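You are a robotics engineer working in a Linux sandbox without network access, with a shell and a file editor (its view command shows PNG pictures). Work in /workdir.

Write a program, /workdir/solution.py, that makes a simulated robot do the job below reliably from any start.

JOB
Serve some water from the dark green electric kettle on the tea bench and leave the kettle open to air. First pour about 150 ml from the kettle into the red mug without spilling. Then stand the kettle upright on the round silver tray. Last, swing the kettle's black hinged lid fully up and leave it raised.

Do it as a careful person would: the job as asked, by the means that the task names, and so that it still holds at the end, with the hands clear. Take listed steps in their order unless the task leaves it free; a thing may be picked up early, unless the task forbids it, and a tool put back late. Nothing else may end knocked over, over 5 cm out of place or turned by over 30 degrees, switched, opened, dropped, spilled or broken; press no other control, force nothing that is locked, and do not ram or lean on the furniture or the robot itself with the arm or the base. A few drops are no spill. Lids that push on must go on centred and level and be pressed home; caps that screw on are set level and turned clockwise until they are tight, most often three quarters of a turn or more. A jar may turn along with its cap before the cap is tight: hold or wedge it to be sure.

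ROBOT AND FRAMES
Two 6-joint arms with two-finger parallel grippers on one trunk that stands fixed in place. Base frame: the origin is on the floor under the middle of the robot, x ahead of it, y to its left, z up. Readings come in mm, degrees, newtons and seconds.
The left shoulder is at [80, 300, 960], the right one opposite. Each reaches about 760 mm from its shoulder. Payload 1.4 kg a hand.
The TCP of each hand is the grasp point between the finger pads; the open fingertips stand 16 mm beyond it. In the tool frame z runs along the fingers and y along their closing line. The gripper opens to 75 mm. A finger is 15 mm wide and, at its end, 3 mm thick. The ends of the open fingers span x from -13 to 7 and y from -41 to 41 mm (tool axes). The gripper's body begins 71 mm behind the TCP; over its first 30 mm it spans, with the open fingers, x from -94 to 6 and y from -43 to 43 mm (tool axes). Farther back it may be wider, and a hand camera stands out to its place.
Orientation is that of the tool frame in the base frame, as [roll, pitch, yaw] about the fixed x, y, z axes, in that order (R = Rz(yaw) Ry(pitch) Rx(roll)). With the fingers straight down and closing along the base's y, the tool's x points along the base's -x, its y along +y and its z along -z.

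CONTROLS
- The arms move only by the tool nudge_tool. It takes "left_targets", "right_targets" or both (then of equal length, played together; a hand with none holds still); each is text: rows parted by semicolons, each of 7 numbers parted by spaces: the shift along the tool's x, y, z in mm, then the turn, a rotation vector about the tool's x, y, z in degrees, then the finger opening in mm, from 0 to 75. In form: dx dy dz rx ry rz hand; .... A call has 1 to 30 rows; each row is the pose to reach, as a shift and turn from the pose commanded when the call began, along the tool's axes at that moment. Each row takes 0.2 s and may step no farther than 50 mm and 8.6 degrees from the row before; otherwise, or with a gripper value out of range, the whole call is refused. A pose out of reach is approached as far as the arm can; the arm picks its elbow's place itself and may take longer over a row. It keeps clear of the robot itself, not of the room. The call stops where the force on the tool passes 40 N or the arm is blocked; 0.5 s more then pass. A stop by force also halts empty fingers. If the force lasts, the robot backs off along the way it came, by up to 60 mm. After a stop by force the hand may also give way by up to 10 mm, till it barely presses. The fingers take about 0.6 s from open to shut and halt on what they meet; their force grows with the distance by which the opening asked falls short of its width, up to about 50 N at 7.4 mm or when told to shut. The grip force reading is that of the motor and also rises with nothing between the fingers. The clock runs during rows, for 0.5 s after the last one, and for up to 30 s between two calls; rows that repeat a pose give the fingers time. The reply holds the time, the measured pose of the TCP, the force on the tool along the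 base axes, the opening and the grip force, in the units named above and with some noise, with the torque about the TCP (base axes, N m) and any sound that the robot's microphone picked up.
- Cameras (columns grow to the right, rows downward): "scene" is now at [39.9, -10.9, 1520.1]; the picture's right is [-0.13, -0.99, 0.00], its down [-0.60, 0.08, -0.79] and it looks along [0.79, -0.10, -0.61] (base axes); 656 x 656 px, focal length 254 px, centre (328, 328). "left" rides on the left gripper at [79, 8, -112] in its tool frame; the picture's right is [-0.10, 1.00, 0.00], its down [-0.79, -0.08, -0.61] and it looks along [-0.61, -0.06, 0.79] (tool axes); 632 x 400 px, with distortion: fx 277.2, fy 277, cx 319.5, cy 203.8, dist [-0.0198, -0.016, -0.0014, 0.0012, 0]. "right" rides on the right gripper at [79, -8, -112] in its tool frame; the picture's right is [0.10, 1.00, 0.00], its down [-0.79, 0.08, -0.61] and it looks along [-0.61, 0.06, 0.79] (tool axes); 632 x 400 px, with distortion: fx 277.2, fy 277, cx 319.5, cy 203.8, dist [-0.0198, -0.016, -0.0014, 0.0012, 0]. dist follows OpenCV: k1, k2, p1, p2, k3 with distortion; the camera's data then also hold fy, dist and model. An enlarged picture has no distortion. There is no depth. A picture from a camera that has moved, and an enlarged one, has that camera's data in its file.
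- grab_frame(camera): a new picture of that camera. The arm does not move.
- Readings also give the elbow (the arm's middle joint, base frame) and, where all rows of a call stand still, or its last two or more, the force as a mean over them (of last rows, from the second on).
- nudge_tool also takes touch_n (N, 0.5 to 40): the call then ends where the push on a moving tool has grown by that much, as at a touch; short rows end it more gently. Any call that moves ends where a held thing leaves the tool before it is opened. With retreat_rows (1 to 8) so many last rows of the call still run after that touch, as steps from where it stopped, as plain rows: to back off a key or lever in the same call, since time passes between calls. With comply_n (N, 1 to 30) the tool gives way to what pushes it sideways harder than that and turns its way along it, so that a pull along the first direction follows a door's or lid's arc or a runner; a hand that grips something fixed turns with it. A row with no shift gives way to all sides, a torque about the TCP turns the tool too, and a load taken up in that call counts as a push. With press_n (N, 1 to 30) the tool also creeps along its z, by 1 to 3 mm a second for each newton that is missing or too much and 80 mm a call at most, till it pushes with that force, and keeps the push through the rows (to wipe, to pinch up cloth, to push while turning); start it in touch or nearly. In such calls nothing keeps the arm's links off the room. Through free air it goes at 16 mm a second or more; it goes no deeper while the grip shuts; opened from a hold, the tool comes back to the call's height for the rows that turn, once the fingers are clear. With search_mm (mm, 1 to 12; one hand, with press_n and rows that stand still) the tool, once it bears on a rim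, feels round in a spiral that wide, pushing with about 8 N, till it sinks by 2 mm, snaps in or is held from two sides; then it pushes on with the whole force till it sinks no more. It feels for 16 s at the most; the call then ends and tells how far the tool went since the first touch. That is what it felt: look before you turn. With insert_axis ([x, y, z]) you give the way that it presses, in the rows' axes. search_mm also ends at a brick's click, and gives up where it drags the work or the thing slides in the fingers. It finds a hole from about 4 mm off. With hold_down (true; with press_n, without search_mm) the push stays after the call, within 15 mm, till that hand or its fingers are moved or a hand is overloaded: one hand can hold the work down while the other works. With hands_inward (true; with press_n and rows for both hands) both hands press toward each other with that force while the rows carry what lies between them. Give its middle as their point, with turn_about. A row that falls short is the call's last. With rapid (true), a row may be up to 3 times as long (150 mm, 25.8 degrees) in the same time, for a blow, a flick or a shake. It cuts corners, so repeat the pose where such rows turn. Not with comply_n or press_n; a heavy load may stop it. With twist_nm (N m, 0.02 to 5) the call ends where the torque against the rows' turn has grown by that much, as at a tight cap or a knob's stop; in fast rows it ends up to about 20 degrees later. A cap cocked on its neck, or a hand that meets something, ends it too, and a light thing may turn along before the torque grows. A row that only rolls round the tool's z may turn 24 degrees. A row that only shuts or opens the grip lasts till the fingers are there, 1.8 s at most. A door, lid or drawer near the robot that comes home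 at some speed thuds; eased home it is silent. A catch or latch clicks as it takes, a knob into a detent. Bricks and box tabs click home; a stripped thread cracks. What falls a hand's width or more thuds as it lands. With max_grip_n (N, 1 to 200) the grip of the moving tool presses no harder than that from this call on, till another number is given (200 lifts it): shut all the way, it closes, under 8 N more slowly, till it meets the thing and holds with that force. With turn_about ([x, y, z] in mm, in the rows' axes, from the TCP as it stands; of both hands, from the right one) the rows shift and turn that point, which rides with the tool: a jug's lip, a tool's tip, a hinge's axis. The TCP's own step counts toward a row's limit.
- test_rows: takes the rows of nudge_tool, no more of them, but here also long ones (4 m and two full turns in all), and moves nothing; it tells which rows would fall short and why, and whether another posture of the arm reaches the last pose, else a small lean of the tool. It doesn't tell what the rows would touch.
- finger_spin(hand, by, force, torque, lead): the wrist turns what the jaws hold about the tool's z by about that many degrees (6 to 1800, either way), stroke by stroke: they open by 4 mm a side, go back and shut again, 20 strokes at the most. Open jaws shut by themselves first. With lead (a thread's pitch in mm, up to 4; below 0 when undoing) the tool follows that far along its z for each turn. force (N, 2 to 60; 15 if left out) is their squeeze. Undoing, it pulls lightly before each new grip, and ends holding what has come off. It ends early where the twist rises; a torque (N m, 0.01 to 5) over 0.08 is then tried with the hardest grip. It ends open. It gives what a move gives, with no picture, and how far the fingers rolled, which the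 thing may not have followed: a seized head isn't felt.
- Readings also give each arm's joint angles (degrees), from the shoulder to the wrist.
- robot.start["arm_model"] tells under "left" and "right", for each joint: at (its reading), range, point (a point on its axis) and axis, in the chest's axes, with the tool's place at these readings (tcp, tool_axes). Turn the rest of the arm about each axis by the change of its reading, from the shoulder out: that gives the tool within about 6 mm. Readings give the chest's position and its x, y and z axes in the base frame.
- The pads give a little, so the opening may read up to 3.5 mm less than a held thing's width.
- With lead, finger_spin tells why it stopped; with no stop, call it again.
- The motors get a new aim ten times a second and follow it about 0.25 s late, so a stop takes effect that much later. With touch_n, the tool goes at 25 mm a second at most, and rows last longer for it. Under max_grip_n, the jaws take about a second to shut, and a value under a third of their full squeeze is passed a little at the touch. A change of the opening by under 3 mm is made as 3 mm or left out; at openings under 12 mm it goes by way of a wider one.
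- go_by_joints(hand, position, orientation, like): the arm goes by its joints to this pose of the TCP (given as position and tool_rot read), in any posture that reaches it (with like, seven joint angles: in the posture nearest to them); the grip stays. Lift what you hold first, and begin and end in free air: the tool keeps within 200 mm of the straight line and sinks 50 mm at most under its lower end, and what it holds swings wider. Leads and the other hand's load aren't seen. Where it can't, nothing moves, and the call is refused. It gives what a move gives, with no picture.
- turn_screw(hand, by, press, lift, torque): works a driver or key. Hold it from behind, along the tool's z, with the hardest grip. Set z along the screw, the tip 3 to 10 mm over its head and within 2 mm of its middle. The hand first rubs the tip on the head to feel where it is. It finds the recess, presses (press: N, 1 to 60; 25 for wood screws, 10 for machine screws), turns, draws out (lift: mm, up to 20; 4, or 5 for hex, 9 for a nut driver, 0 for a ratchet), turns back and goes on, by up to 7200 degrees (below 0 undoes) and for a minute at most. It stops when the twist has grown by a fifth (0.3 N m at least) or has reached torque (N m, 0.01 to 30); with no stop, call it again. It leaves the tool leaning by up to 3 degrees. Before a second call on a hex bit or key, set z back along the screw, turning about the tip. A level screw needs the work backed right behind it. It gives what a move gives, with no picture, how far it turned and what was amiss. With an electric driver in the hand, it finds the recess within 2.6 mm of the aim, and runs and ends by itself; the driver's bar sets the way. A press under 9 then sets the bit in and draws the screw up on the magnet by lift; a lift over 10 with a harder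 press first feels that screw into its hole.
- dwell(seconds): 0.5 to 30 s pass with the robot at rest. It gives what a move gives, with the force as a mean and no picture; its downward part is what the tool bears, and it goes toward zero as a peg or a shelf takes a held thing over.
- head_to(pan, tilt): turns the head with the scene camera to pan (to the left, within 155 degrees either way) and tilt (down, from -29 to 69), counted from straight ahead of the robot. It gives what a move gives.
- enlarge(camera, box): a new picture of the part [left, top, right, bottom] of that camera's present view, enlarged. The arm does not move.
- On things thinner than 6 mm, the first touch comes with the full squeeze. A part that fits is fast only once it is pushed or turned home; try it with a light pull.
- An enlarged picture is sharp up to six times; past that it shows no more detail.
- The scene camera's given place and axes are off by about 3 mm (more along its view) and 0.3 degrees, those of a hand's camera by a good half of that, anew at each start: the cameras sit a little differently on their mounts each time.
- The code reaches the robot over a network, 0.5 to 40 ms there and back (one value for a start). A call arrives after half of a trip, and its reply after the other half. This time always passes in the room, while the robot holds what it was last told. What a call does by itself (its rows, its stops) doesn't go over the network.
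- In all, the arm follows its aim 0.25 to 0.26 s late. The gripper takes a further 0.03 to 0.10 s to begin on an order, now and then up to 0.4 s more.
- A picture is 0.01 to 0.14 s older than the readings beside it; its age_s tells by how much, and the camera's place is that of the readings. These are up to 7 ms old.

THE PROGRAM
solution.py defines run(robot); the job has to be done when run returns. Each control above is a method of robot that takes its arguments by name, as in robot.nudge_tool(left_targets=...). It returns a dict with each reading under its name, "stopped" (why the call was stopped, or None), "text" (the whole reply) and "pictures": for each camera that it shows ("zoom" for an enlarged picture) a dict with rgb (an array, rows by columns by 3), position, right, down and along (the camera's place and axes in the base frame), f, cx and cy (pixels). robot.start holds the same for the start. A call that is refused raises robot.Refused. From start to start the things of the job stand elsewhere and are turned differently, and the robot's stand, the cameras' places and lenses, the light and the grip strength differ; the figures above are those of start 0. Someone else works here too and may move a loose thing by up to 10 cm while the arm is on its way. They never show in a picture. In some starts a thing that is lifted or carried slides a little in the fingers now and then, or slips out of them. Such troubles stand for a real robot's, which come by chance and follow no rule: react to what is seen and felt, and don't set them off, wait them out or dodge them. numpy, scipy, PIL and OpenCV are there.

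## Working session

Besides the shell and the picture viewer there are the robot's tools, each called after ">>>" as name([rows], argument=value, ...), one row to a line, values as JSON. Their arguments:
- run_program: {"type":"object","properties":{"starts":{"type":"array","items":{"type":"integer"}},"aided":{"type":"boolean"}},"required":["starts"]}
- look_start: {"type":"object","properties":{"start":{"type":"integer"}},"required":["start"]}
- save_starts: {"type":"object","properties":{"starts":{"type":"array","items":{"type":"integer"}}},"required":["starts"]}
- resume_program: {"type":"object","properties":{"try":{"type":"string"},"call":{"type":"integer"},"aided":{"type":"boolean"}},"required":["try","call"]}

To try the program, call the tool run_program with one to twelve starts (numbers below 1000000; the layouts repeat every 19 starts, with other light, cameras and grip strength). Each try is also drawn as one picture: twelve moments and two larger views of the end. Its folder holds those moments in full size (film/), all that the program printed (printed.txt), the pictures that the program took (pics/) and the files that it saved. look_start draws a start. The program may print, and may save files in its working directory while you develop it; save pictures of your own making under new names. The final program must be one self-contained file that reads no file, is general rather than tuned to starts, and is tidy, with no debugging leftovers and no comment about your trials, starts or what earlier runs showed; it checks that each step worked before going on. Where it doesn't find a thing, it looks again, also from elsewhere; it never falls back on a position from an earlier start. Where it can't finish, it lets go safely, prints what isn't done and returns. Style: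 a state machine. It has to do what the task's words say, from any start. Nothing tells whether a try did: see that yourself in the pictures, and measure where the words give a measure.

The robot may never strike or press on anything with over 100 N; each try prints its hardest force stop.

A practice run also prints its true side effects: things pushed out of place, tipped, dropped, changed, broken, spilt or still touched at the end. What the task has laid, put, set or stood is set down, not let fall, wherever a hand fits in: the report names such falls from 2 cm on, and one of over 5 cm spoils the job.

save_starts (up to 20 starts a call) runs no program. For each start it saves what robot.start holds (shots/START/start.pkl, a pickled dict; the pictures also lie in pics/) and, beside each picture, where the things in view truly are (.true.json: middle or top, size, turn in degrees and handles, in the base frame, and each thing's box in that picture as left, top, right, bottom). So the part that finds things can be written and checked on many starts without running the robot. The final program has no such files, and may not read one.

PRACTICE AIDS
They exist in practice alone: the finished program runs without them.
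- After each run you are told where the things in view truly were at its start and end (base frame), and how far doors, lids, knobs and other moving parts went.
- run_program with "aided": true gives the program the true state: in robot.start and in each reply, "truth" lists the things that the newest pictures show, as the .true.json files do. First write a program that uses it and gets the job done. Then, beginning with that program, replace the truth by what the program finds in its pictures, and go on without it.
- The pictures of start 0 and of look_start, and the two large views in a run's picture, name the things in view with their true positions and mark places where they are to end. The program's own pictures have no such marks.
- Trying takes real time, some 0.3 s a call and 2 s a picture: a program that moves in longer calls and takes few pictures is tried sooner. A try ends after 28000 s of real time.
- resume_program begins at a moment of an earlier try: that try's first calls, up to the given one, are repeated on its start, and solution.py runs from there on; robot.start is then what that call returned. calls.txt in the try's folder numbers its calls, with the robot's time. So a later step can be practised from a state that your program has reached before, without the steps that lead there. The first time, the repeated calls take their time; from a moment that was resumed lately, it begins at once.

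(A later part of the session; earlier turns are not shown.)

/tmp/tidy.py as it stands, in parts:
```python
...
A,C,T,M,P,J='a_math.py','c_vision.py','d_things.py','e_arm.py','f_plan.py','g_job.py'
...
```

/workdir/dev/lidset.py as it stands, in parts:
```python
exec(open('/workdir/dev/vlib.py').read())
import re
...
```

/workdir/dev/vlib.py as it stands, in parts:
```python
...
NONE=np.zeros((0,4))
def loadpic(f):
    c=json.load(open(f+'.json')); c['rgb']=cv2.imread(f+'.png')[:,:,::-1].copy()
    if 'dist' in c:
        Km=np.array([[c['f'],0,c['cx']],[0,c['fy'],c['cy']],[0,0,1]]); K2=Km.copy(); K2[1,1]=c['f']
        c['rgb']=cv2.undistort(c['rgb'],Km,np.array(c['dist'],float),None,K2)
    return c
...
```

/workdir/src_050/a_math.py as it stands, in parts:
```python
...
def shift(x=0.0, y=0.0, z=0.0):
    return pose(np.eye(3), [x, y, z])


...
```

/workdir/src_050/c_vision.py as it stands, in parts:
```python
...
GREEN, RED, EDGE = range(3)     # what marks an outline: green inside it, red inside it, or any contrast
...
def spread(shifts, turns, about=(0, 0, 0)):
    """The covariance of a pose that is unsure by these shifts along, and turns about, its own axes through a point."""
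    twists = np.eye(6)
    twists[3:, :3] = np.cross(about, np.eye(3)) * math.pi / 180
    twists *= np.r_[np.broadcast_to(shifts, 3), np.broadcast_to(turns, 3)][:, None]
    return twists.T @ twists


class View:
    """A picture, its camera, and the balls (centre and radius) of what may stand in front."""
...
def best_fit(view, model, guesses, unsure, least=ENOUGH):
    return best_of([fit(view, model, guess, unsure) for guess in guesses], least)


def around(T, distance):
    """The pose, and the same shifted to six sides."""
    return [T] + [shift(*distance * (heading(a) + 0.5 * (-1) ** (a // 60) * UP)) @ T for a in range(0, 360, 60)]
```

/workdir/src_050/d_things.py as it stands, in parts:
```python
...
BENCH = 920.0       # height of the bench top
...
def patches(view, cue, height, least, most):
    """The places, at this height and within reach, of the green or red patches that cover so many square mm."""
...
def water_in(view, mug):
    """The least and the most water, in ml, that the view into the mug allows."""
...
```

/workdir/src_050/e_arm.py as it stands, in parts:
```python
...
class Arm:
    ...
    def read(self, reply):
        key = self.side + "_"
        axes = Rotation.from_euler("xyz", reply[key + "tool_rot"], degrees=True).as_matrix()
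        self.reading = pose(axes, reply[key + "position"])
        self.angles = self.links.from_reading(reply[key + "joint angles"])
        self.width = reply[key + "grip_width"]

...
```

>>> run_program(starts=[200,201,202,203,204,205,206,207,208,209], aided=false)

```text
start 200: the program ran to its end; ended at 348 s after 207 calls; force stops 0; side effects: none; picture: runs/050_start200/film.png
truly, at the start (base frame, mm): kettle middle [502.0, 139.0, 1018.0], turned -174.0 degrees; mug middle [530.0, -331.0, 969.0], turned 140.0 degrees; serving tray top [600.0, -110.0, 922.0], turned 0.0 degrees; kettle lid middle [530.0, 141.0, 1119.0], turned to -0.0 degrees (shut 0.0, open 82.0); kettle switch middle [469.0, 233.0, 942.0], turned to -0.0 degrees (shut 0.0, open 14.0); tokens drawer middle [578.0, -380.0, 764.0], slid to 0.0 (shut 0.0, open 336.0); serving tray middle [600.0, -110.0, 930.0], turned 0.0 degrees; spoons drawer middle [578.0, 71.0, 764.0], slid to 0.0 (shut 0.0, open 336.0); saucer middle [720.0, 230.0, 928.0], turned -115.0 degrees; tea glass middle [710.0, -430.0, 966.0], turned 150.0 degrees
truly, at the end (base frame, mm): kettle middle [573.0, -123.0, 1022.0], turned -122.0 degrees; mug middle [530.0, -331.0, 969.0], turned 140.0 degrees; kettle lid middle [562.0, -142.0, 1180.0], turned to 81.9 degrees (shut 0.0, open 82.0)
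truly, parts that move: kettle lid turns from 0 (shut) to 82 (open) degrees: -0 at the start, -0 to 82 on the way, 81.9 at the end; kettle switch turns from 0 (shut) to 14 (open) degrees: -0 at the start, -0 to -0 on the way, 0 at the end; tokens drawer slides from 0 (shut) to 336 (open) mm: 0 at the start, 0 to 0 on the way, 0 at the end; spoons drawer slides from 0 (shut) to 336 (open) mm: 0 at the start, 0 to 0 on the way, 0 at the end; coffee plunger slides from 0 (shut) to 12 (open) mm: -0 at the start, -0 to -0 on the way, -0 at the end; sugar plunger slides from 0 (shut) to 12 (open) mm: -0 at the start, -0 to -0 on the way, -0 at the end; tea plunger slides from 0 (shut) to 12 (open) mm: -0 at the start, -0 to -0 on the way, -0 at the end
Done: about 150 ml poured.

start 201: the program ran to its end; ended at 309 s after 186 calls; force stops 0; side effects: none; picture: runs/050_start201/film.png
truly, at the start (base frame, mm): kettle middle [550.0, 99.0, 1018.0], turned -90.0 degrees; mug middle [529.0, -373.0, 969.0], turned 49.0 degrees; serving tray top [550.0, -110.0, 922.0], turned 0.0 degrees; kettle lid middle [551.0, 127.0, 1119.0], turned to -0.0 degrees (shut 0.0, open 82.0); kettle switch middle [453.0, 75.0, 942.0], turned to -0.0 degrees (shut 0.0, open 14.0); saucer middle [670.0, 230.0, 928.0], turned -115.0 degrees; tokens drawer middle [528.0, -380.0, 764.0], slid to 0.0 (shut 0.0, open 336.0); spoons drawer middle [528.0, 71.0, 764.0], slid to 0.0 (shut 0.0, open 336.0); tea glass middle [660.0, -430.0, 966.0], turned 150.0 degrees
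truly, at the end (base frame, mm): kettle middle [527.0, -137.0, 1022.0], turned -122.0 degrees; mug middle [529.0, -373.0, 969.0], turned 49.0 degrees; serving tray top [550.0, -110.0, 922.0], turned 0.0 degrees; kettle lid middle [516.0, -156.0, 1180.0], turned to 82.0 degrees (shut 0.0, open 82.0)
truly, parts that move: kettle lid turns from 0 (shut) to 82 (open) degrees: -0 at the start, -0 to 82 on the way, 82 at the end; kettle switch turns from 0 (shut) to 14 (open) degrees: -0 at the start, -0 to -0 on the way, 0 at the end; tokens drawer slides from 0 (shut) to 336 (open) mm: 0 at the start, 0 to 0 on the way, 0 at the end; spoons drawer slides from 0 (shut) to 336 (open) mm: 0 at the start, 0 to 0 on the way, 0 at the end; coffee plate dial turns from 0 (shut) to 160 (open) degrees: 0 at the start, 0 to 0 on the way, 0 at the end; coffee plunger slides from 0 (shut) to 12 (open) mm: -0 at the start, -0 to -0 on the way, -0 at the end; sugar plunger slides from 0 (shut) to 12 (open) mm: -0 at the start, -0 to -0 on the way, -0 at the end; tea plunger slides from 0 (shut) to 12 (open) mm: -0 at the start, -0 to -0 on the way, -0 at the end
Trouble in place: stopped in row 1 (right hand): the held thing left the tool; the commanded pose is now the measured one
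Done: about 146 ml poured.

start 202: the program ran to its end; ended at 360 s after 219 calls; force stops 0; side effects: none; picture: runs/050_start202/film.png
truly, at the start (base frame, mm): kettle middle [568.0, 186.0, 1018.0], turned 176.0 degrees; mug middle [605.0, -427.0, 969.0], turned -124.0 degrees; serving tray top [610.0, -148.0, 922.0], turned 178.0 degrees; kettle lid middle [596.0, 184.0, 1119.0], turned to -0.0 degrees (shut 0.0, open 82.0); kettle switch middle [550.0, 284.0, 942.0], turned to -0.0 degrees (shut 0.0, open 14.0); serving tray middle [610.0, -148.0, 930.0], turned 178.0 degrees; tokens drawer middle [628.0, -430.0, 764.0], slid to 0.0 (shut 0.0, open 336.0); spoons drawer middle [628.0, 21.0, 764.0], slid to 0.0 (shut 0.0, open 336.0)
truly, at the end (base frame, mm): kettle middle [577.0, -157.0, 1022.0], turned -131.0 degrees; mug middle [605.0, -427.0, 969.0], turned -124.0 degrees; kettle lid middle [563.0, -174.0, 1180.0], turned to 81.9 degrees (shut 0.0, open 82.0)
truly, parts that move: kettle lid turns from 0 (shut) to 82 (open) degrees: -0 at the start, -0 to 81.9 on the way, 81.9 at the end; kettle switch turns from 0 (shut) to 14 (open) degrees: -0 at the start, -0 to -0 on the way, 0 at the end; tokens drawer slides from 0 (shut) to 336 (open) mm: 0 at the start, 0 to 0 on the way, 0 at the end; spoons drawer slides from 0 (shut) to 336 (open) mm: 0 at the start, 0 to 0 on the way, 0 at the end; gas knob turns from 0 (shut) to 160 (open) degrees: 0 at the start, 0 to 0 on the way, 0 at the end; sugar plunger slides from 0 (shut) to 12 (open) mm: -0 at the start, -0 to -0 on the way, -0 at the end; coffee plunger slides from 0 (shut) to 12 (open) mm: -0 at the start, -0 to -0 on the way, -0 at the end
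Done: about 151 ml poured.

start 203: the program ran to its end; ended at 305 s after 180 calls; force stops 0; side effects: none; picture: runs/050_start203/film.png
truly, at the start (base frame, mm): kettle middle [550.0, 149.0, 1018.0], turned -90.0 degrees; mug middle [499.0, -343.0, 969.0], turned -150.0 degrees; serving tray top [426.0, -117.0, 922.0], turned -1.0 degrees; kettle lid middle [551.0, 177.0, 1119.0], turned to -0.0 degrees (shut 0.0, open 82.0); kettle switch middle [453.0, 125.0, 942.0], turned to -0.0 degrees (shut 0.0, open 14.0); saucer middle [670.0, 280.0, 928.0], turned -115.0 degrees; spoons drawer middle [528.0, 121.0, 764.0], slid to 0.0 (shut 0.0, open 336.0); serving tray middle [426.0, -117.0, 930.0], turned -1.0 degrees; tokens drawer middle [528.0, -330.0, 764.0], slid to 0.0 (shut 0.0, open 336.0); tea glass middle [660.0, -380.0, 966.0], turned 150.0 degrees
truly, at the end (base frame, mm): kettle middle [423.0, -148.0, 1022.0], turned -108.0 degrees; mug middle [499.0, -343.0, 969.0], turned -150.0 degrees; serving tray top [426.0, -117.0, 922.0], turned -1.0 degrees; kettle lid middle [416.0, -169.0, 1180.0], turned to 81.9 degrees (shut 0.0, open 82.0); kettle switch middle [323.0, -141.0, 946.0], turned to 0.0 degrees (shut 0.0, open 14.0)
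truly, parts that move: kettle lid turns from 0 (shut) to 82 (open) degrees: -0 at the start, -0 to 82 on the way, 81.9 at the end; kettle switch turns from 0 (shut) to 14 (open) degrees: -0 at the start, -0 to -0 on the way, 0 at the end; spoons drawer slides from 0 (shut) to 336 (open) mm: 0 at the start, 0 to 0 on the way, 0 at the end; tokens drawer slides from 0 (shut) to 336 (open) mm: 0 at the start, 0 to 0 on the way, 0 at the end; coffee plate dial turns from 0 (shut) to 160 (open) degrees: 0 at the start, 0 to 0 on the way, 0 at the end; coffee plunger slides from 0 (shut) to 12 (open) mm: -0 at the start, -0 to -0 on the way, -0 at the end; sugar plunger slides from 0 (shut) to 12 (open) mm: -0 at the start, -0 to -0 on the way, -0 at the end
Done: about 151 ml poured.

start 204: the program ran to its end; ended at 340 s after 205 calls; force stops 0; side effects: none; picture: runs/050_start204/film.png
truly, at the start (base frame, mm): kettle middle [432.0, 187.0, 1018.0], turned -95.0 degrees; mug middle [411.0, -333.0, 969.0], turned -108.0 degrees; serving tray top [422.0, -88.0, 922.0], turned 5.0 degrees; kettle lid middle [435.0, 215.0, 1119.0], turned to -0.0 degrees (shut 0.0, open 82.0); kettle switch middle [334.0, 171.0, 942.0], turned to -0.0 degrees (shut 0.0, open 14.0); saucer middle [620.0, 280.0, 928.0], turned -115.0 degrees; tokens drawer middle [478.0, -330.0, 764.0], slid to 0.0 (shut 0.0, open 336.0); tea glass middle [610.0, -380.0, 966.0], turned 150.0 degrees; spoons drawer middle [478.0, 121.0, 764.0], slid to 0.0 (shut 0.0, open 336.0); gas knob middle [637.0, 610.0, 962.0], turned to 0.0 degrees (shut 0.0, open 160.0); serving tray middle [422.0, -88.0, 930.0], turned 5.0 degrees; coffee pot middle [693.0, 388.0, 972.0],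 turned -65.0 degrees
truly, at the end (base frame, mm): kettle middle [409.0, -118.0, 1022.0], turned -100.0 degrees; mug middle [411.0, -333.0, 969.0], turned -108.0 degrees; serving tray top [422.0, -88.0, 922.0], turned 5.0 degrees; kettle lid middle [406.0, -140.0, 1180.0], turned to 81.8 degrees (shut 0.0, open 82.0); kettle switch middle [310.0, -124.0, 946.0], turned to 0.0 degrees (shut 0.0, open 14.0)
truly, parts that move: kettle lid turns from 0 (shut) to 82 (open) degrees: -0 at the start, -0 to 82 on the way, 81.8 at the end; kettle switch turns from 0 (shut) to 14 (open) degrees: -0 at the start, -0 to -0 on the way, 0 at the end; tokens drawer slides from 0 (shut) to 336 (open) mm: 0 at the start, 0 to 0 on the way, 0 at the end; spoons drawer slides from 0 (shut) to 336 (open) mm: 0 at the start, 0 to 0 on the way, 0 at the end; gas knob turns from 0 (shut) to 160 (open) degrees: 0 at the start, 0 to 0 on the way, 0 at the end; coffee plate dial turns from 0 (shut) to 160 (open) degrees: 0 at the start, 0 to 0 on the way, 0 at the end; coffee plunger slides from 0 (shut) to 12 (open) mm: -0 at the start, -0 to -0 on the way, -0 at the end
Done: about 162 ml poured.

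start 205: the program ran to its end; ended at 359 s after 225 calls; force stops 0; side effects: none; picture: runs/050_start205/film.png
truly, at the start (base frame, mm): kettle middle [453.0, 153.0, 1018.0], turned -178.0 degrees; mug middle [507.0, -266.0, 969.0], turned 60.0 degrees; serving tray top [550.0, -60.0, 922.0], turned 0.0 degrees; kettle lid middle [481.0, 153.0, 1119.0], turned to -0.0 degrees (shut 0.0, open 82.0); kettle switch middle [425.0, 248.0, 942.0], turned to -0.0 degrees (shut 0.0, open 14.0); saucer middle [670.0, 280.0, 928.0], turned -115.0 degrees; spoons drawer middle [528.0, 121.0, 764.0], slid to 0.0 (shut 0.0, open 336.0); tokens drawer middle [528.0, -330.0, 764.0], slid to 0.0 (shut 0.0, open 336.0); tea glass middle [660.0, -380.0, 966.0], turned 150.0 degrees; serving tray middle [550.0, -60.0, 930.0], turned 0.0 degrees
truly, at the end (base frame, mm): kettle middle [534.0, -81.0, 1022.0], turned -115.0 degrees; mug middle [507.0, -266.0, 969.0], turned 60.0 degrees; kettle lid middle [526.0, -101.0, 1180.0], turned to 81.8 degrees (shut 0.0, open 82.0)
truly, parts that move: kettle lid turns from 0 (shut) to 82 (open) degrees: -0 at the start, -0 to 82 on the way, 81.8 at the end; kettle switch turns from 0 (shut) to 14 (open) degrees: -0 at the start, -0 to -0 on the way, 0 at the end; spoons drawer slides from 0 (shut) to 336 (open) mm: 0 at the start, 0 to 0 on the way, 0 at the end; tokens drawer slides from 0 (shut) to 336 (open) mm: 0 at the start, 0 to 0 on the way, 0 at the end; sugar plunger slides from 0 (shut) to 12 (open) mm: -0 at the start, -0 to -0 on the way, -0 at the end; coffee plunger slides from 0 (shut) to 12 (open) mm: -0 at the start, -0 to -0 on the way, -0 at the end; tea plunger slides from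 0 (shut) to 12 (open) mm: -0 at the start, -0 to -0 on the way, -0 at the end
Done: about 153 ml poured.

start 206: the program ran to its end; ended at 313 s after 186 calls; force stops 0; side effects: none; picture: runs/050_start206/film.png
truly, at the start (base frame, mm): kettle middle [550.0, 149.0, 1018.0], turned -90.0 degrees; mug middle [531.0, -296.0, 969.0], turned 67.0 degrees; serving tray top [550.0, -60.0, 922.0], turned 0.0 degrees; kettle lid middle [551.0, 177.0, 1119.0], turned to -0.0 degrees (shut 0.0, open 82.0); kettle switch middle [453.0, 125.0, 942.0], turned to -0.0 degrees (shut 0.0, open 14.0); saucer middle [670.0, 280.0, 928.0], turned -115.0 degrees; spoons drawer middle [528.0, 121.0, 764.0], slid to 0.0 (shut 0.0, open 336.0); tokens drawer middle [528.0, -330.0, 764.0], slid to 0.0 (shut 0.0, open 336.0); tea glass middle [660.0, -380.0, 966.0], turned 150.0 degrees; serving tray middle [550.0, -60.0, 930.0], turned 0.0 degrees
truly, at the end (base frame, mm): kettle middle [527.0, -91.0, 1022.0], turned -118.0 degrees; mug middle [531.0, -296.0, 969.0], turned 67.0 degrees; serving tray top [550.0, -60.0, 922.0], turned 0.0 degrees; kettle lid middle [517.0, -110.0, 1180.0], turned to 82.0 degrees (shut 0.0, open 82.0)
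truly, parts that move: kettle lid turns from 0 (shut) to 82 (open) degrees: -0 at the start, -0 to 82 on the way, 82 at the end; kettle switch turns from 0 (shut) to 14 (open) degrees: -0 at the start, -0 to -0 on the way, 0 at the end; spoons drawer slides from 0 (shut) to 336 (open) mm: 0 at the start, 0 to 0 on the way, 0 at the end; tokens drawer slides from 0 (shut) to 336 (open) mm: 0 at the start, 0 to 0 on the way, 0 at the end; coffee plate dial turns from 0 (shut) to 160 (open) degrees: 0 at the start, 0 to 0 on the way, 0 at the end; coffee plunger slides from 0 (shut) to 12 (open) mm: -0 at the start, -0 to -0 on the way, -0 at the end; sugar plunger slides from 0 (shut) to 12 (open) mm: -0 at the start, -0 to -0 on the way, -0 at the end; tea plunger slides from 0 (shut) to 12 (open) mm: -0 at the start, -0 to -0 on the way, -0 at the end
Trouble in place: stopped in row 6 (right hand): the held thing left the tool; the commanded pose is now the measured one
Done: about 150 ml poured.

start 207: the program ran to its end; ended at 390 s after 238 calls; force stops 0; side effects: none; picture: runs/050_start207/film.png
truly, at the start (base frame, mm): kettle middle [407.0, 226.0, 1018.0], turned 169.0 degrees; mug middle [473.0, -260.0, 969.0], turned 104.0 degrees; serving tray top [500.0, -60.0, 922.0], turned 0.0 degrees; kettle lid middle [435.0, 220.0, 1119.0], turned to -0.0 degrees (shut 0.0, open 82.0); kettle switch middle [403.0, 326.0, 942.0], turned to -0.0 degrees (shut 0.0, open 14.0); saucer middle [620.0, 280.0, 928.0], turned -115.0 degrees; tokens drawer middle [478.0, -330.0, 764.0], slid to 0.0 (shut 0.0, open 336.0); tea glass middle [610.0, -380.0, 966.0], turned 150.0 degrees; spoons drawer middle [478.0, 121.0, 764.0], slid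 to 0.0 (shut 0.0, open 336.0); gas knob middle [637.0, 610.0, 962.0], turned to 0.0 degrees (shut 0.0, open 160.0); coffee pot middle [693.0, 388.0, 972.0], turned -65.0 degrees
truly, at the end (base frame, mm): kettle middle [488.0, -83.0, 1022.0], turned -107.0 degrees; mug middle [473.0, -260.0, 969.0], turned 104.0 degrees; serving tray top [500.0, -60.0, 922.0], turned 0.0 degrees; kettle lid middle [482.0, -104.0, 1180.0], turned to 82.0 degrees (shut 0.0, open 82.0)
truly, parts that move: kettle lid turns from 0 (shut) to 82 (open) degrees: -0 at the start, -0 to 82 on the way, 82 at the end; kettle switch turns from 0 (shut) to 14 (open) degrees: -0 at the start, -0 to -0 on the way, 0 at the end; tokens drawer slides from 0 (shut) to 336 (open) mm: 0 at the start, 0 to 0 on the way, 0 at the end; spoons drawer slides from 0 (shut) to 336 (open) mm: 0 at the start, 0 to 0 on the way, 0 at the end; gas knob turns from 0 (shut) to 160 (open) degrees: 0 at the start, 0 to 0 on the way, 0 at the end; tea plunger slides from 0 (shut) to 12 (open) mm: -0 at the start, -0 to -0 on the way, -0 at the end; sugar plunger slides from 0 (shut) to 12 (open) mm: -0 at the start, -0 to -0 on the way, -0 at the end; coffee plunger slides from 0 (shut) to 12 (open) mm: -0 at the start, -0 to -0 on the way, -0 at the end
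Done: about 150 ml poured.

start 208: the program ran to its end; ended at 392 s after 243 calls; force stops 0; side effects: none; picture: runs/050_start208/film.png
truly, at the start (base frame, mm): kettle middle [539.0, 240.0, 1018.0], turned 164.0 degrees; mug middle [575.0, -323.0, 969.0], turned -8.0 degrees; serving tray top [597.0, -14.0, 922.0], turned 171.0 degrees; kettle lid middle [566.0, 231.0, 1119.0], turned to -0.0 degrees (shut 0.0, open 82.0); kettle switch middle [542.0, 339.0, 942.0], turned to -0.0 degrees (shut 0.0, open 14.0); tokens drawer middle [628.0, -330.0, 764.0], slid to 0.0 (shut 0.0, open 336.0); spoons drawer middle [628.0, 121.0, 764.0], slid to 0.0 (shut 0.0, open 336.0); serving tray middle [597.0, -14.0, 930.0], turned 171.0 degrees; saucer middle [770.0, 280.0, 928.0], turned -115.0 degrees
truly, at the end (base frame, mm): kettle middle [576.0, -40.0, 1022.0], turned -117.0 degrees; mug middle [575.0, -323.0, 969.0], turned -8.0 degrees; kettle lid middle [567.0, -60.0, 1180.0], turned to 81.7 degrees (shut 0.0, open 82.0)
truly, parts that move: kettle lid turns from 0 (shut) to 82 (open) degrees: -0 at the start, -0 to 82 on the way, 81.7 at the end; kettle switch turns from 0 (shut) to 14 (open) degrees: -0 at the start, -0 to -0 on the way, 0 at the end; tokens drawer slides from 0 (shut) to 336 (open) mm: 0 at the start, 0 to 0 on the way, 0 at the end; spoons drawer slides from 0 (shut) to 336 (open) mm: 0 at the start, 0 to 0 on the way, 0 at the end; coffee plate dial turns from 0 (shut) to 160 (open) degrees: 0 at the start, 0 to 0 on the way, 0 at the end; coffee plunger slides from 0 (shut) to 12 (open) mm: -0 at the start, -0 to -0 on the way, -0 at the end; sugar plunger slides from 0 (shut) to 12 (open) mm: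 -0 at the start, -0 to -0 on the way, -0 at the end
Done: about 146 ml poured.

start 209: the program ran to its end; ended at 366 s after 220 calls; force stops 0; side effects: none; picture: runs/050_start209/film.png
truly, at the start (base frame, mm): kettle middle [564.0, 151.0, 1018.0], turned -174.0 degrees; mug middle [613.0, -351.0, 969.0], turned 30.0 degrees; serving tray top [531.0, -153.0, 922.0], turned 94.0 degrees; kettle lid middle [592.0, 153.0, 1119.0], turned to -0.0 degrees (shut 0.0, open 82.0); kettle switch middle [531.0, 245.0, 942.0], turned to -0.0 degrees (shut 0.0, open 14.0); serving tray middle [531.0, -153.0, 930.0], turned 94.0 degrees; tokens drawer middle [628.0, -430.0, 764.0], slid to 0.0 (shut 0.0, open 336.0); spoons drawer middle [628.0, 21.0, 764.0], slid to 0.0 (shut 0.0, open 336.0)
truly, at the end (base frame, mm): kettle middle [501.0, -178.0, 1022.0], turned -124.0 degrees; mug middle [613.0, -351.0, 969.0], turned 30.0 degrees; kettle lid middle [490.0, -197.0, 1180.0], turned to 82.0 degrees (shut 0.0, open 82.0); kettle switch middle [408.0, -145.0, 946.0], turned to 0.0 degrees (shut 0.0, open 14.0)
truly, parts that move: kettle lid turns from 0 (shut) to 82 (open) degrees: -0 at the start, -0 to 82 on the way, 82 at the end; kettle switch turns from 0 (shut) to 14 (open) degrees: -0 at the start, -0 to -0 on the way, 0 at the end; tokens drawer slides from 0 (shut) to 336 (open) mm: 0 at the start, 0 to 0 on the way, 0 at the end; spoons drawer slides from 0 (shut) to 336 (open) mm: 0 at the start, 0 to 0 on the way, 0 at the end; coffee plate dial turns from 0 (shut) to 160 (open) degrees: 0 at the start, 0 to 0 on the way, 0 at the end
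Done: about 153 ml poured.
```

```bash
cd /workdir; ls runs/050_start201 runs/050_start201/film; for s in 201 206; do echo == $s; grep -n "left the tool" runs/050_start$s/calls.txt | cut -c1-200; done; head -5 runs/050_start201/calls.txt | cut -c1-250
```

```text
runs/050_start201:
calls.txt
film
film.png
pics
printed.txt
solution.py

runs/050_start201/film:
00_0s.png
01_20s.png
02_41s.png
03_63s.png
04_86s.png
05_108s.png
06_134s.png
07_171s.png
08_199s.png
09_234s.png
10_263s.png
11_309s.png
== 201
== 206
1 3.8 s nudge_tool
2 7.5 s nudge_tool
3 8.7 s head_to
4 8.7 s grab_frame
5 8.8 s enlarge
```

```bash
cd /workdir && cat > dev/ends.py <<'E'
import sys,glob,cv2,numpy as np
# last three zooms (kettle, mug, tray) of each run
ims=[]
for r in sorted(glob.glob('/workdir/runs/'+sys.argv[1]+'*')):
    z=sorted(glob.glob(r+'/pics/*_zoom.png'))[-3:-1]
    for f in z:
        im=cv2.imread(f); im=(255*(im/255.)**0.75).astype(np.uint8); im=cv2.resize(im,(470,470),interpolation=cv2.INTER_AREA)
        cv2.putText(im,r.split('start')[-1],(5,18),0,.6,(0,255,255),2); ims.append(im)
for k in range(0,len(ims),12):
    part=ims[k:k+12]; part+=[np.zeros_like(ims[0])]*(-len(part)%4)
    cv2.imwrite('/tmp/e%d.png'%(k//12),np.vstack([np.hstack(part[i:i+4]) for i in range(0,len(part),4)]))
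E
python3 dev/ends.py 050
```

```text
(no output)
```

View /tmp/e0.png

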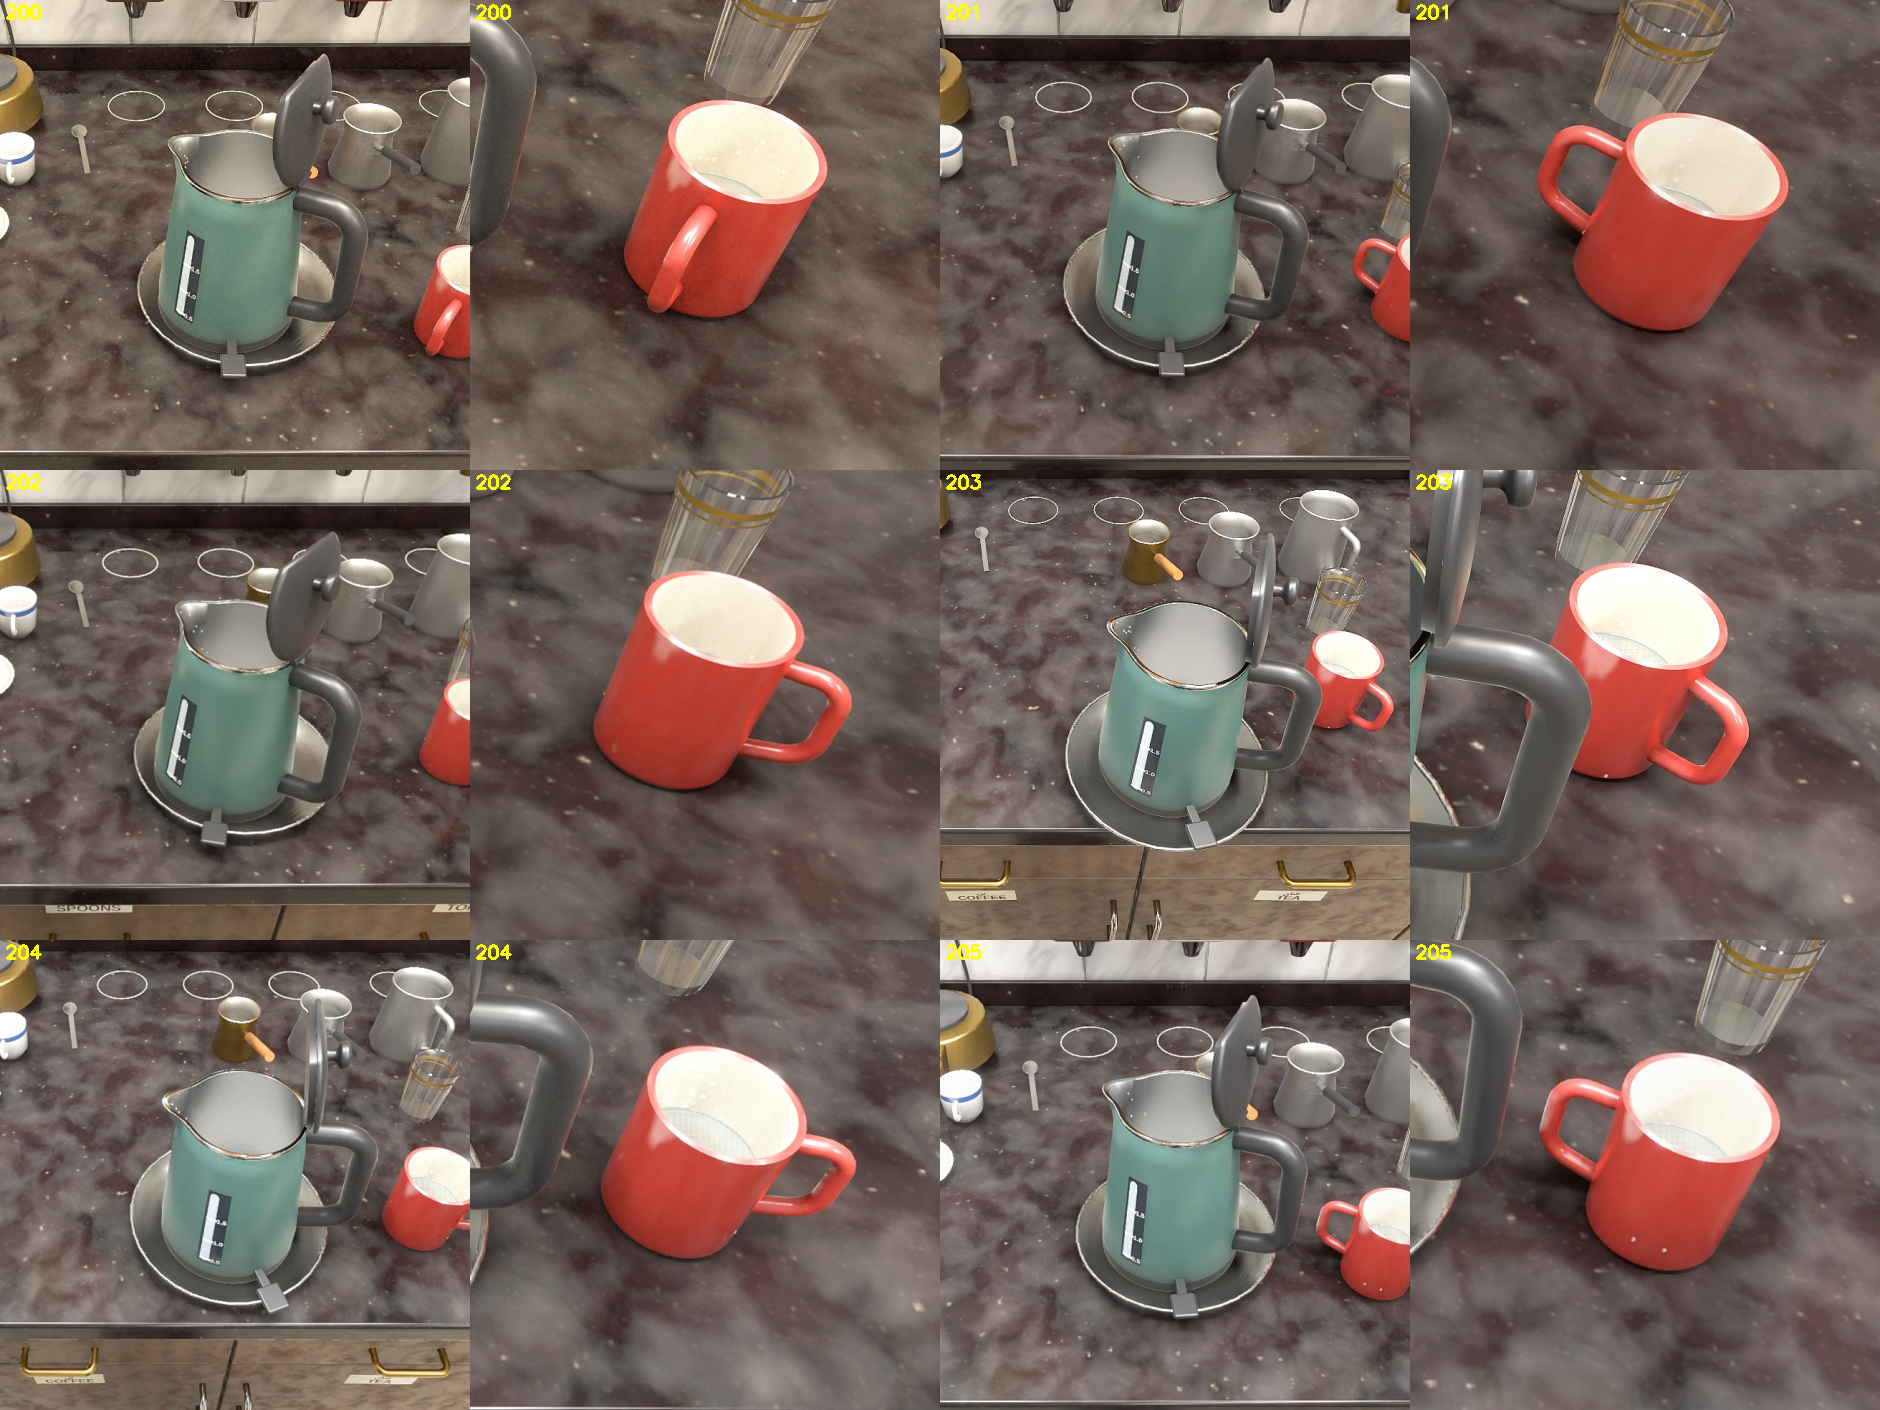

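View /tmp/e1.png

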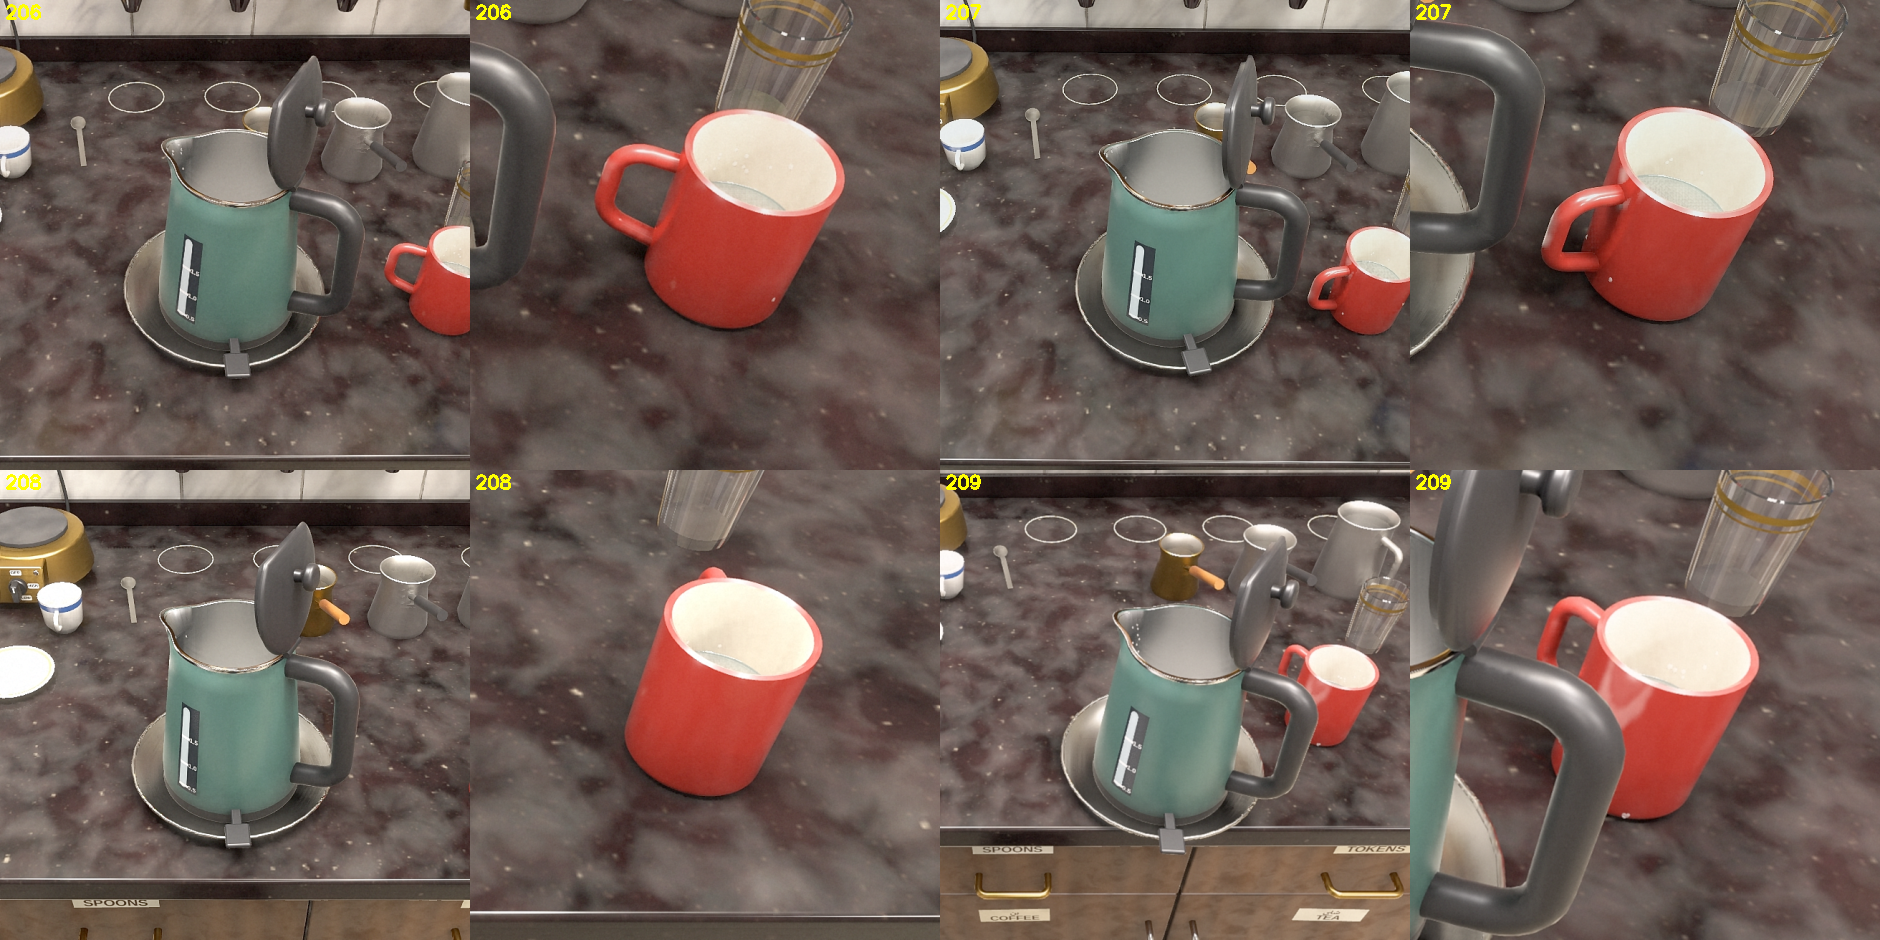

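```bash
cd /workdir && for s in 200 201 206; do echo == $s; n=$(grep -n dwell runs/050_start$s/calls.txt | tail -1 | cut -d: -f1); sed -n "$((n+1)),$((n+22))p" runs/050_start$s/calls.txt | awk '{printf "%s:%s:%s ", $1,$2,substr($4,1,5)}'; echo; done; python3 - <<'E'
import glob,json,cv2,numpy as np
ims=[]
for r in sorted(glob.glob('/workdir/runs/050*')):
    P=sorted(glob.glob(r+'/pics/*.png')); L=open(r+'/calls.txt').read().splitlines()
    last=max(i for i,l in enumerate(L) if 'dwell' in l)
    k=sum(('enlarge' in l or 'grab' in l) for l in L[:last+2])
    f=P[k-1]; im=cv2.imread(f); im=cv2.resize(im,(380,380),interpolation=cv2.INTER_AREA); cv2.putText(im,r[-3:]+' '+f.split('/')[-1],(5,18),0,.6,(0,255,255),2); ims.append(im)
cv2.imwrite('/tmp/m.png',np.vstack([np.hstack(ims[:5]),np.hstack(ims[5:])]))
E
```

```text
== 200
117:195.1:enlar 118:200.6:nudge 119:206.6:nudge 120:206.6:grab_ 121:206.7:enlar 122:212.9:nudge 123:213.8:nudge 124:213.8:enlar 125:214.4:grab_ 126:214.5:enlar 127:220.3:nudge 128:222.1:nudge 129:222.8:nudge 130:223.5:nudge 131:225.0:nudge 132:228.0:nudge 133:230.2:nudge 134:233.7:nudge 135:234.7:head_ 136:234.7:grab_ 137:234.8:enlar 138:236.2:enlar 
== 201
95:159.5:enlar 96:164.9:nudge 97:170.8:nudge 98:170.9:grab_ 99:171.0:enlar 100:177.8:nudge 101:178.5:nudge 102:178.5:enlar 103:179.1:grab_ 104:179.2:enlar 105:184.7:nudge 106:186.3:nudge 107:186.8:nudge 108:187.5:nudge 109:189.1:nudge 110:192.0:nudge 111:192.8:nudge 112:194.9:nudge 113:198.2:nudge 114:199.3:head_ 115:199.3:grab_ 116:199.4:enlar 
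== 206
93:158.1:enlar 94:163.6:nudge 95:169.3:nudge 96:169.3:grab_ 97:169.4:enlar 98:175.9:nudge 99:176.7:nudge 100:176.7:enlar 101:177.3:grab_ 102:177.4:enlar 103:183.2:nudge 104:184.5:nudge 105:186.2:nudge 106:186.9:nudge 107:188.4:nudge 108:191.4:nudge 109:192.1:nudge 110:194.2:nudge 111:198.0:nudge 112:199.0:head_ 113:199.0:grab_ 114:199.0:enlar 
```

View /tmp/m.png

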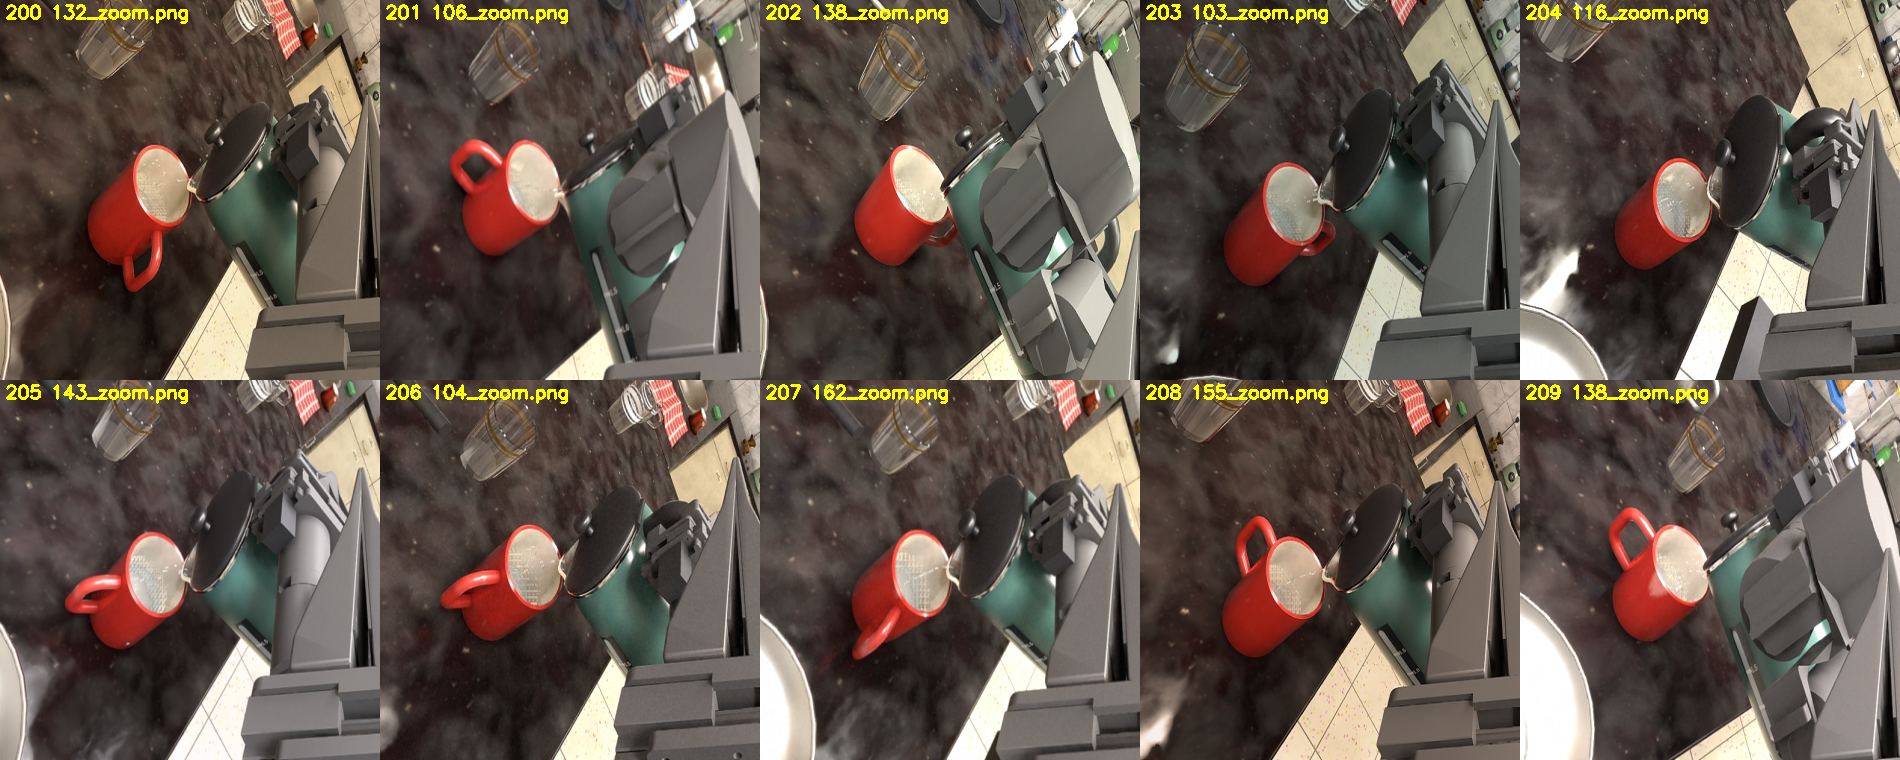

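```bash
cd /workdir && cat > dev/lev.py <<'E'
import sys; A=sys.argv[1:]; sys.argv=['x']
exec(open('/workdir/dev/vlib.py').read())
for r in sorted(glob.glob('/workdir/runs/'+A[0]+'*')):
    f=sorted(glob.glob(r+'/pics/*_zoom.png'))[-2][:-4]; v=View(loadpic(f),NONE)
    P=patches(v,RED,BENCH+45,1500,14000)
    if not P: print(r[-3:],'no mug'); continue
    mug=best_fit(v,mug_model,around(shift(*P[0][:2],BENCH),15),spread([20,20,6],[0.3,0.3,0.01]),0.5)
    print(r.split('start')[-1],'head view (least, most):',None if mug is None else np.round(water_in(v,mug)),'|',open(r+'/printed.txt').read().strip().splitlines()[-1])
E
python3 dev/lev.py 050
```

```text
200 head view (least, most): [159. 159.] | Done: about 150 ml poured.
201 head view (least, most): [152. 152.] | Done: about 146 ml poured.
202 head view (least, most): [  0. 176.] | Done: about 151 ml poured.
203 head view (least, most): [157. 157.] | Done: about 151 ml poured.
204 head view (least, most): [163. 163.] | Done: about 162 ml poured.
205 head view (least, most): [155. 155.] | Done: about 153 ml poured.
206 head view (least, most): [155. 155.] | Done: about 150 ml poured.
207 head view (least, most): [155. 155.] | Done: about 150 ml poured.
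208 head view (least, most): [156. 156.] | Done: about 146 ml poured.
209 head view (least, most): [157. 157.] | Done: about 153 ml poured.
```

```bash
cd /workdir && ls && cmp solution.py final_050.py && wc -l solution.py src/*.py && cat build.sh
```

```text
__pycache__
build.sh
dev
final_050.py
geo.py
lg
mont.py
pics
resume.sh
runs
shots
sm
solution.py
src
src_028
src_034
src_037
src_041
src_044
src_049
src_050
start0
  1528 solution.py
   203 src/a_math.py
   175 src/c_vision.py
   186 src/d_things.py
   215 src/e_arm.py
   271 src/f_plan.py
   478 src/g_job.py
    58 src/x_truth.py
   195 src/y_dev.py
    21 src/z_move.py
  3330 total
#!/bin/bash
cd /workdir; cat src/a_math.py src/c_vision.py src/d_things.py src/e_arm.py src/f_plan.py src/g_job.py > solution.py
for f in "$@"; do cat $f >> solution.py; done; python3 -m py_compile solution.py
```

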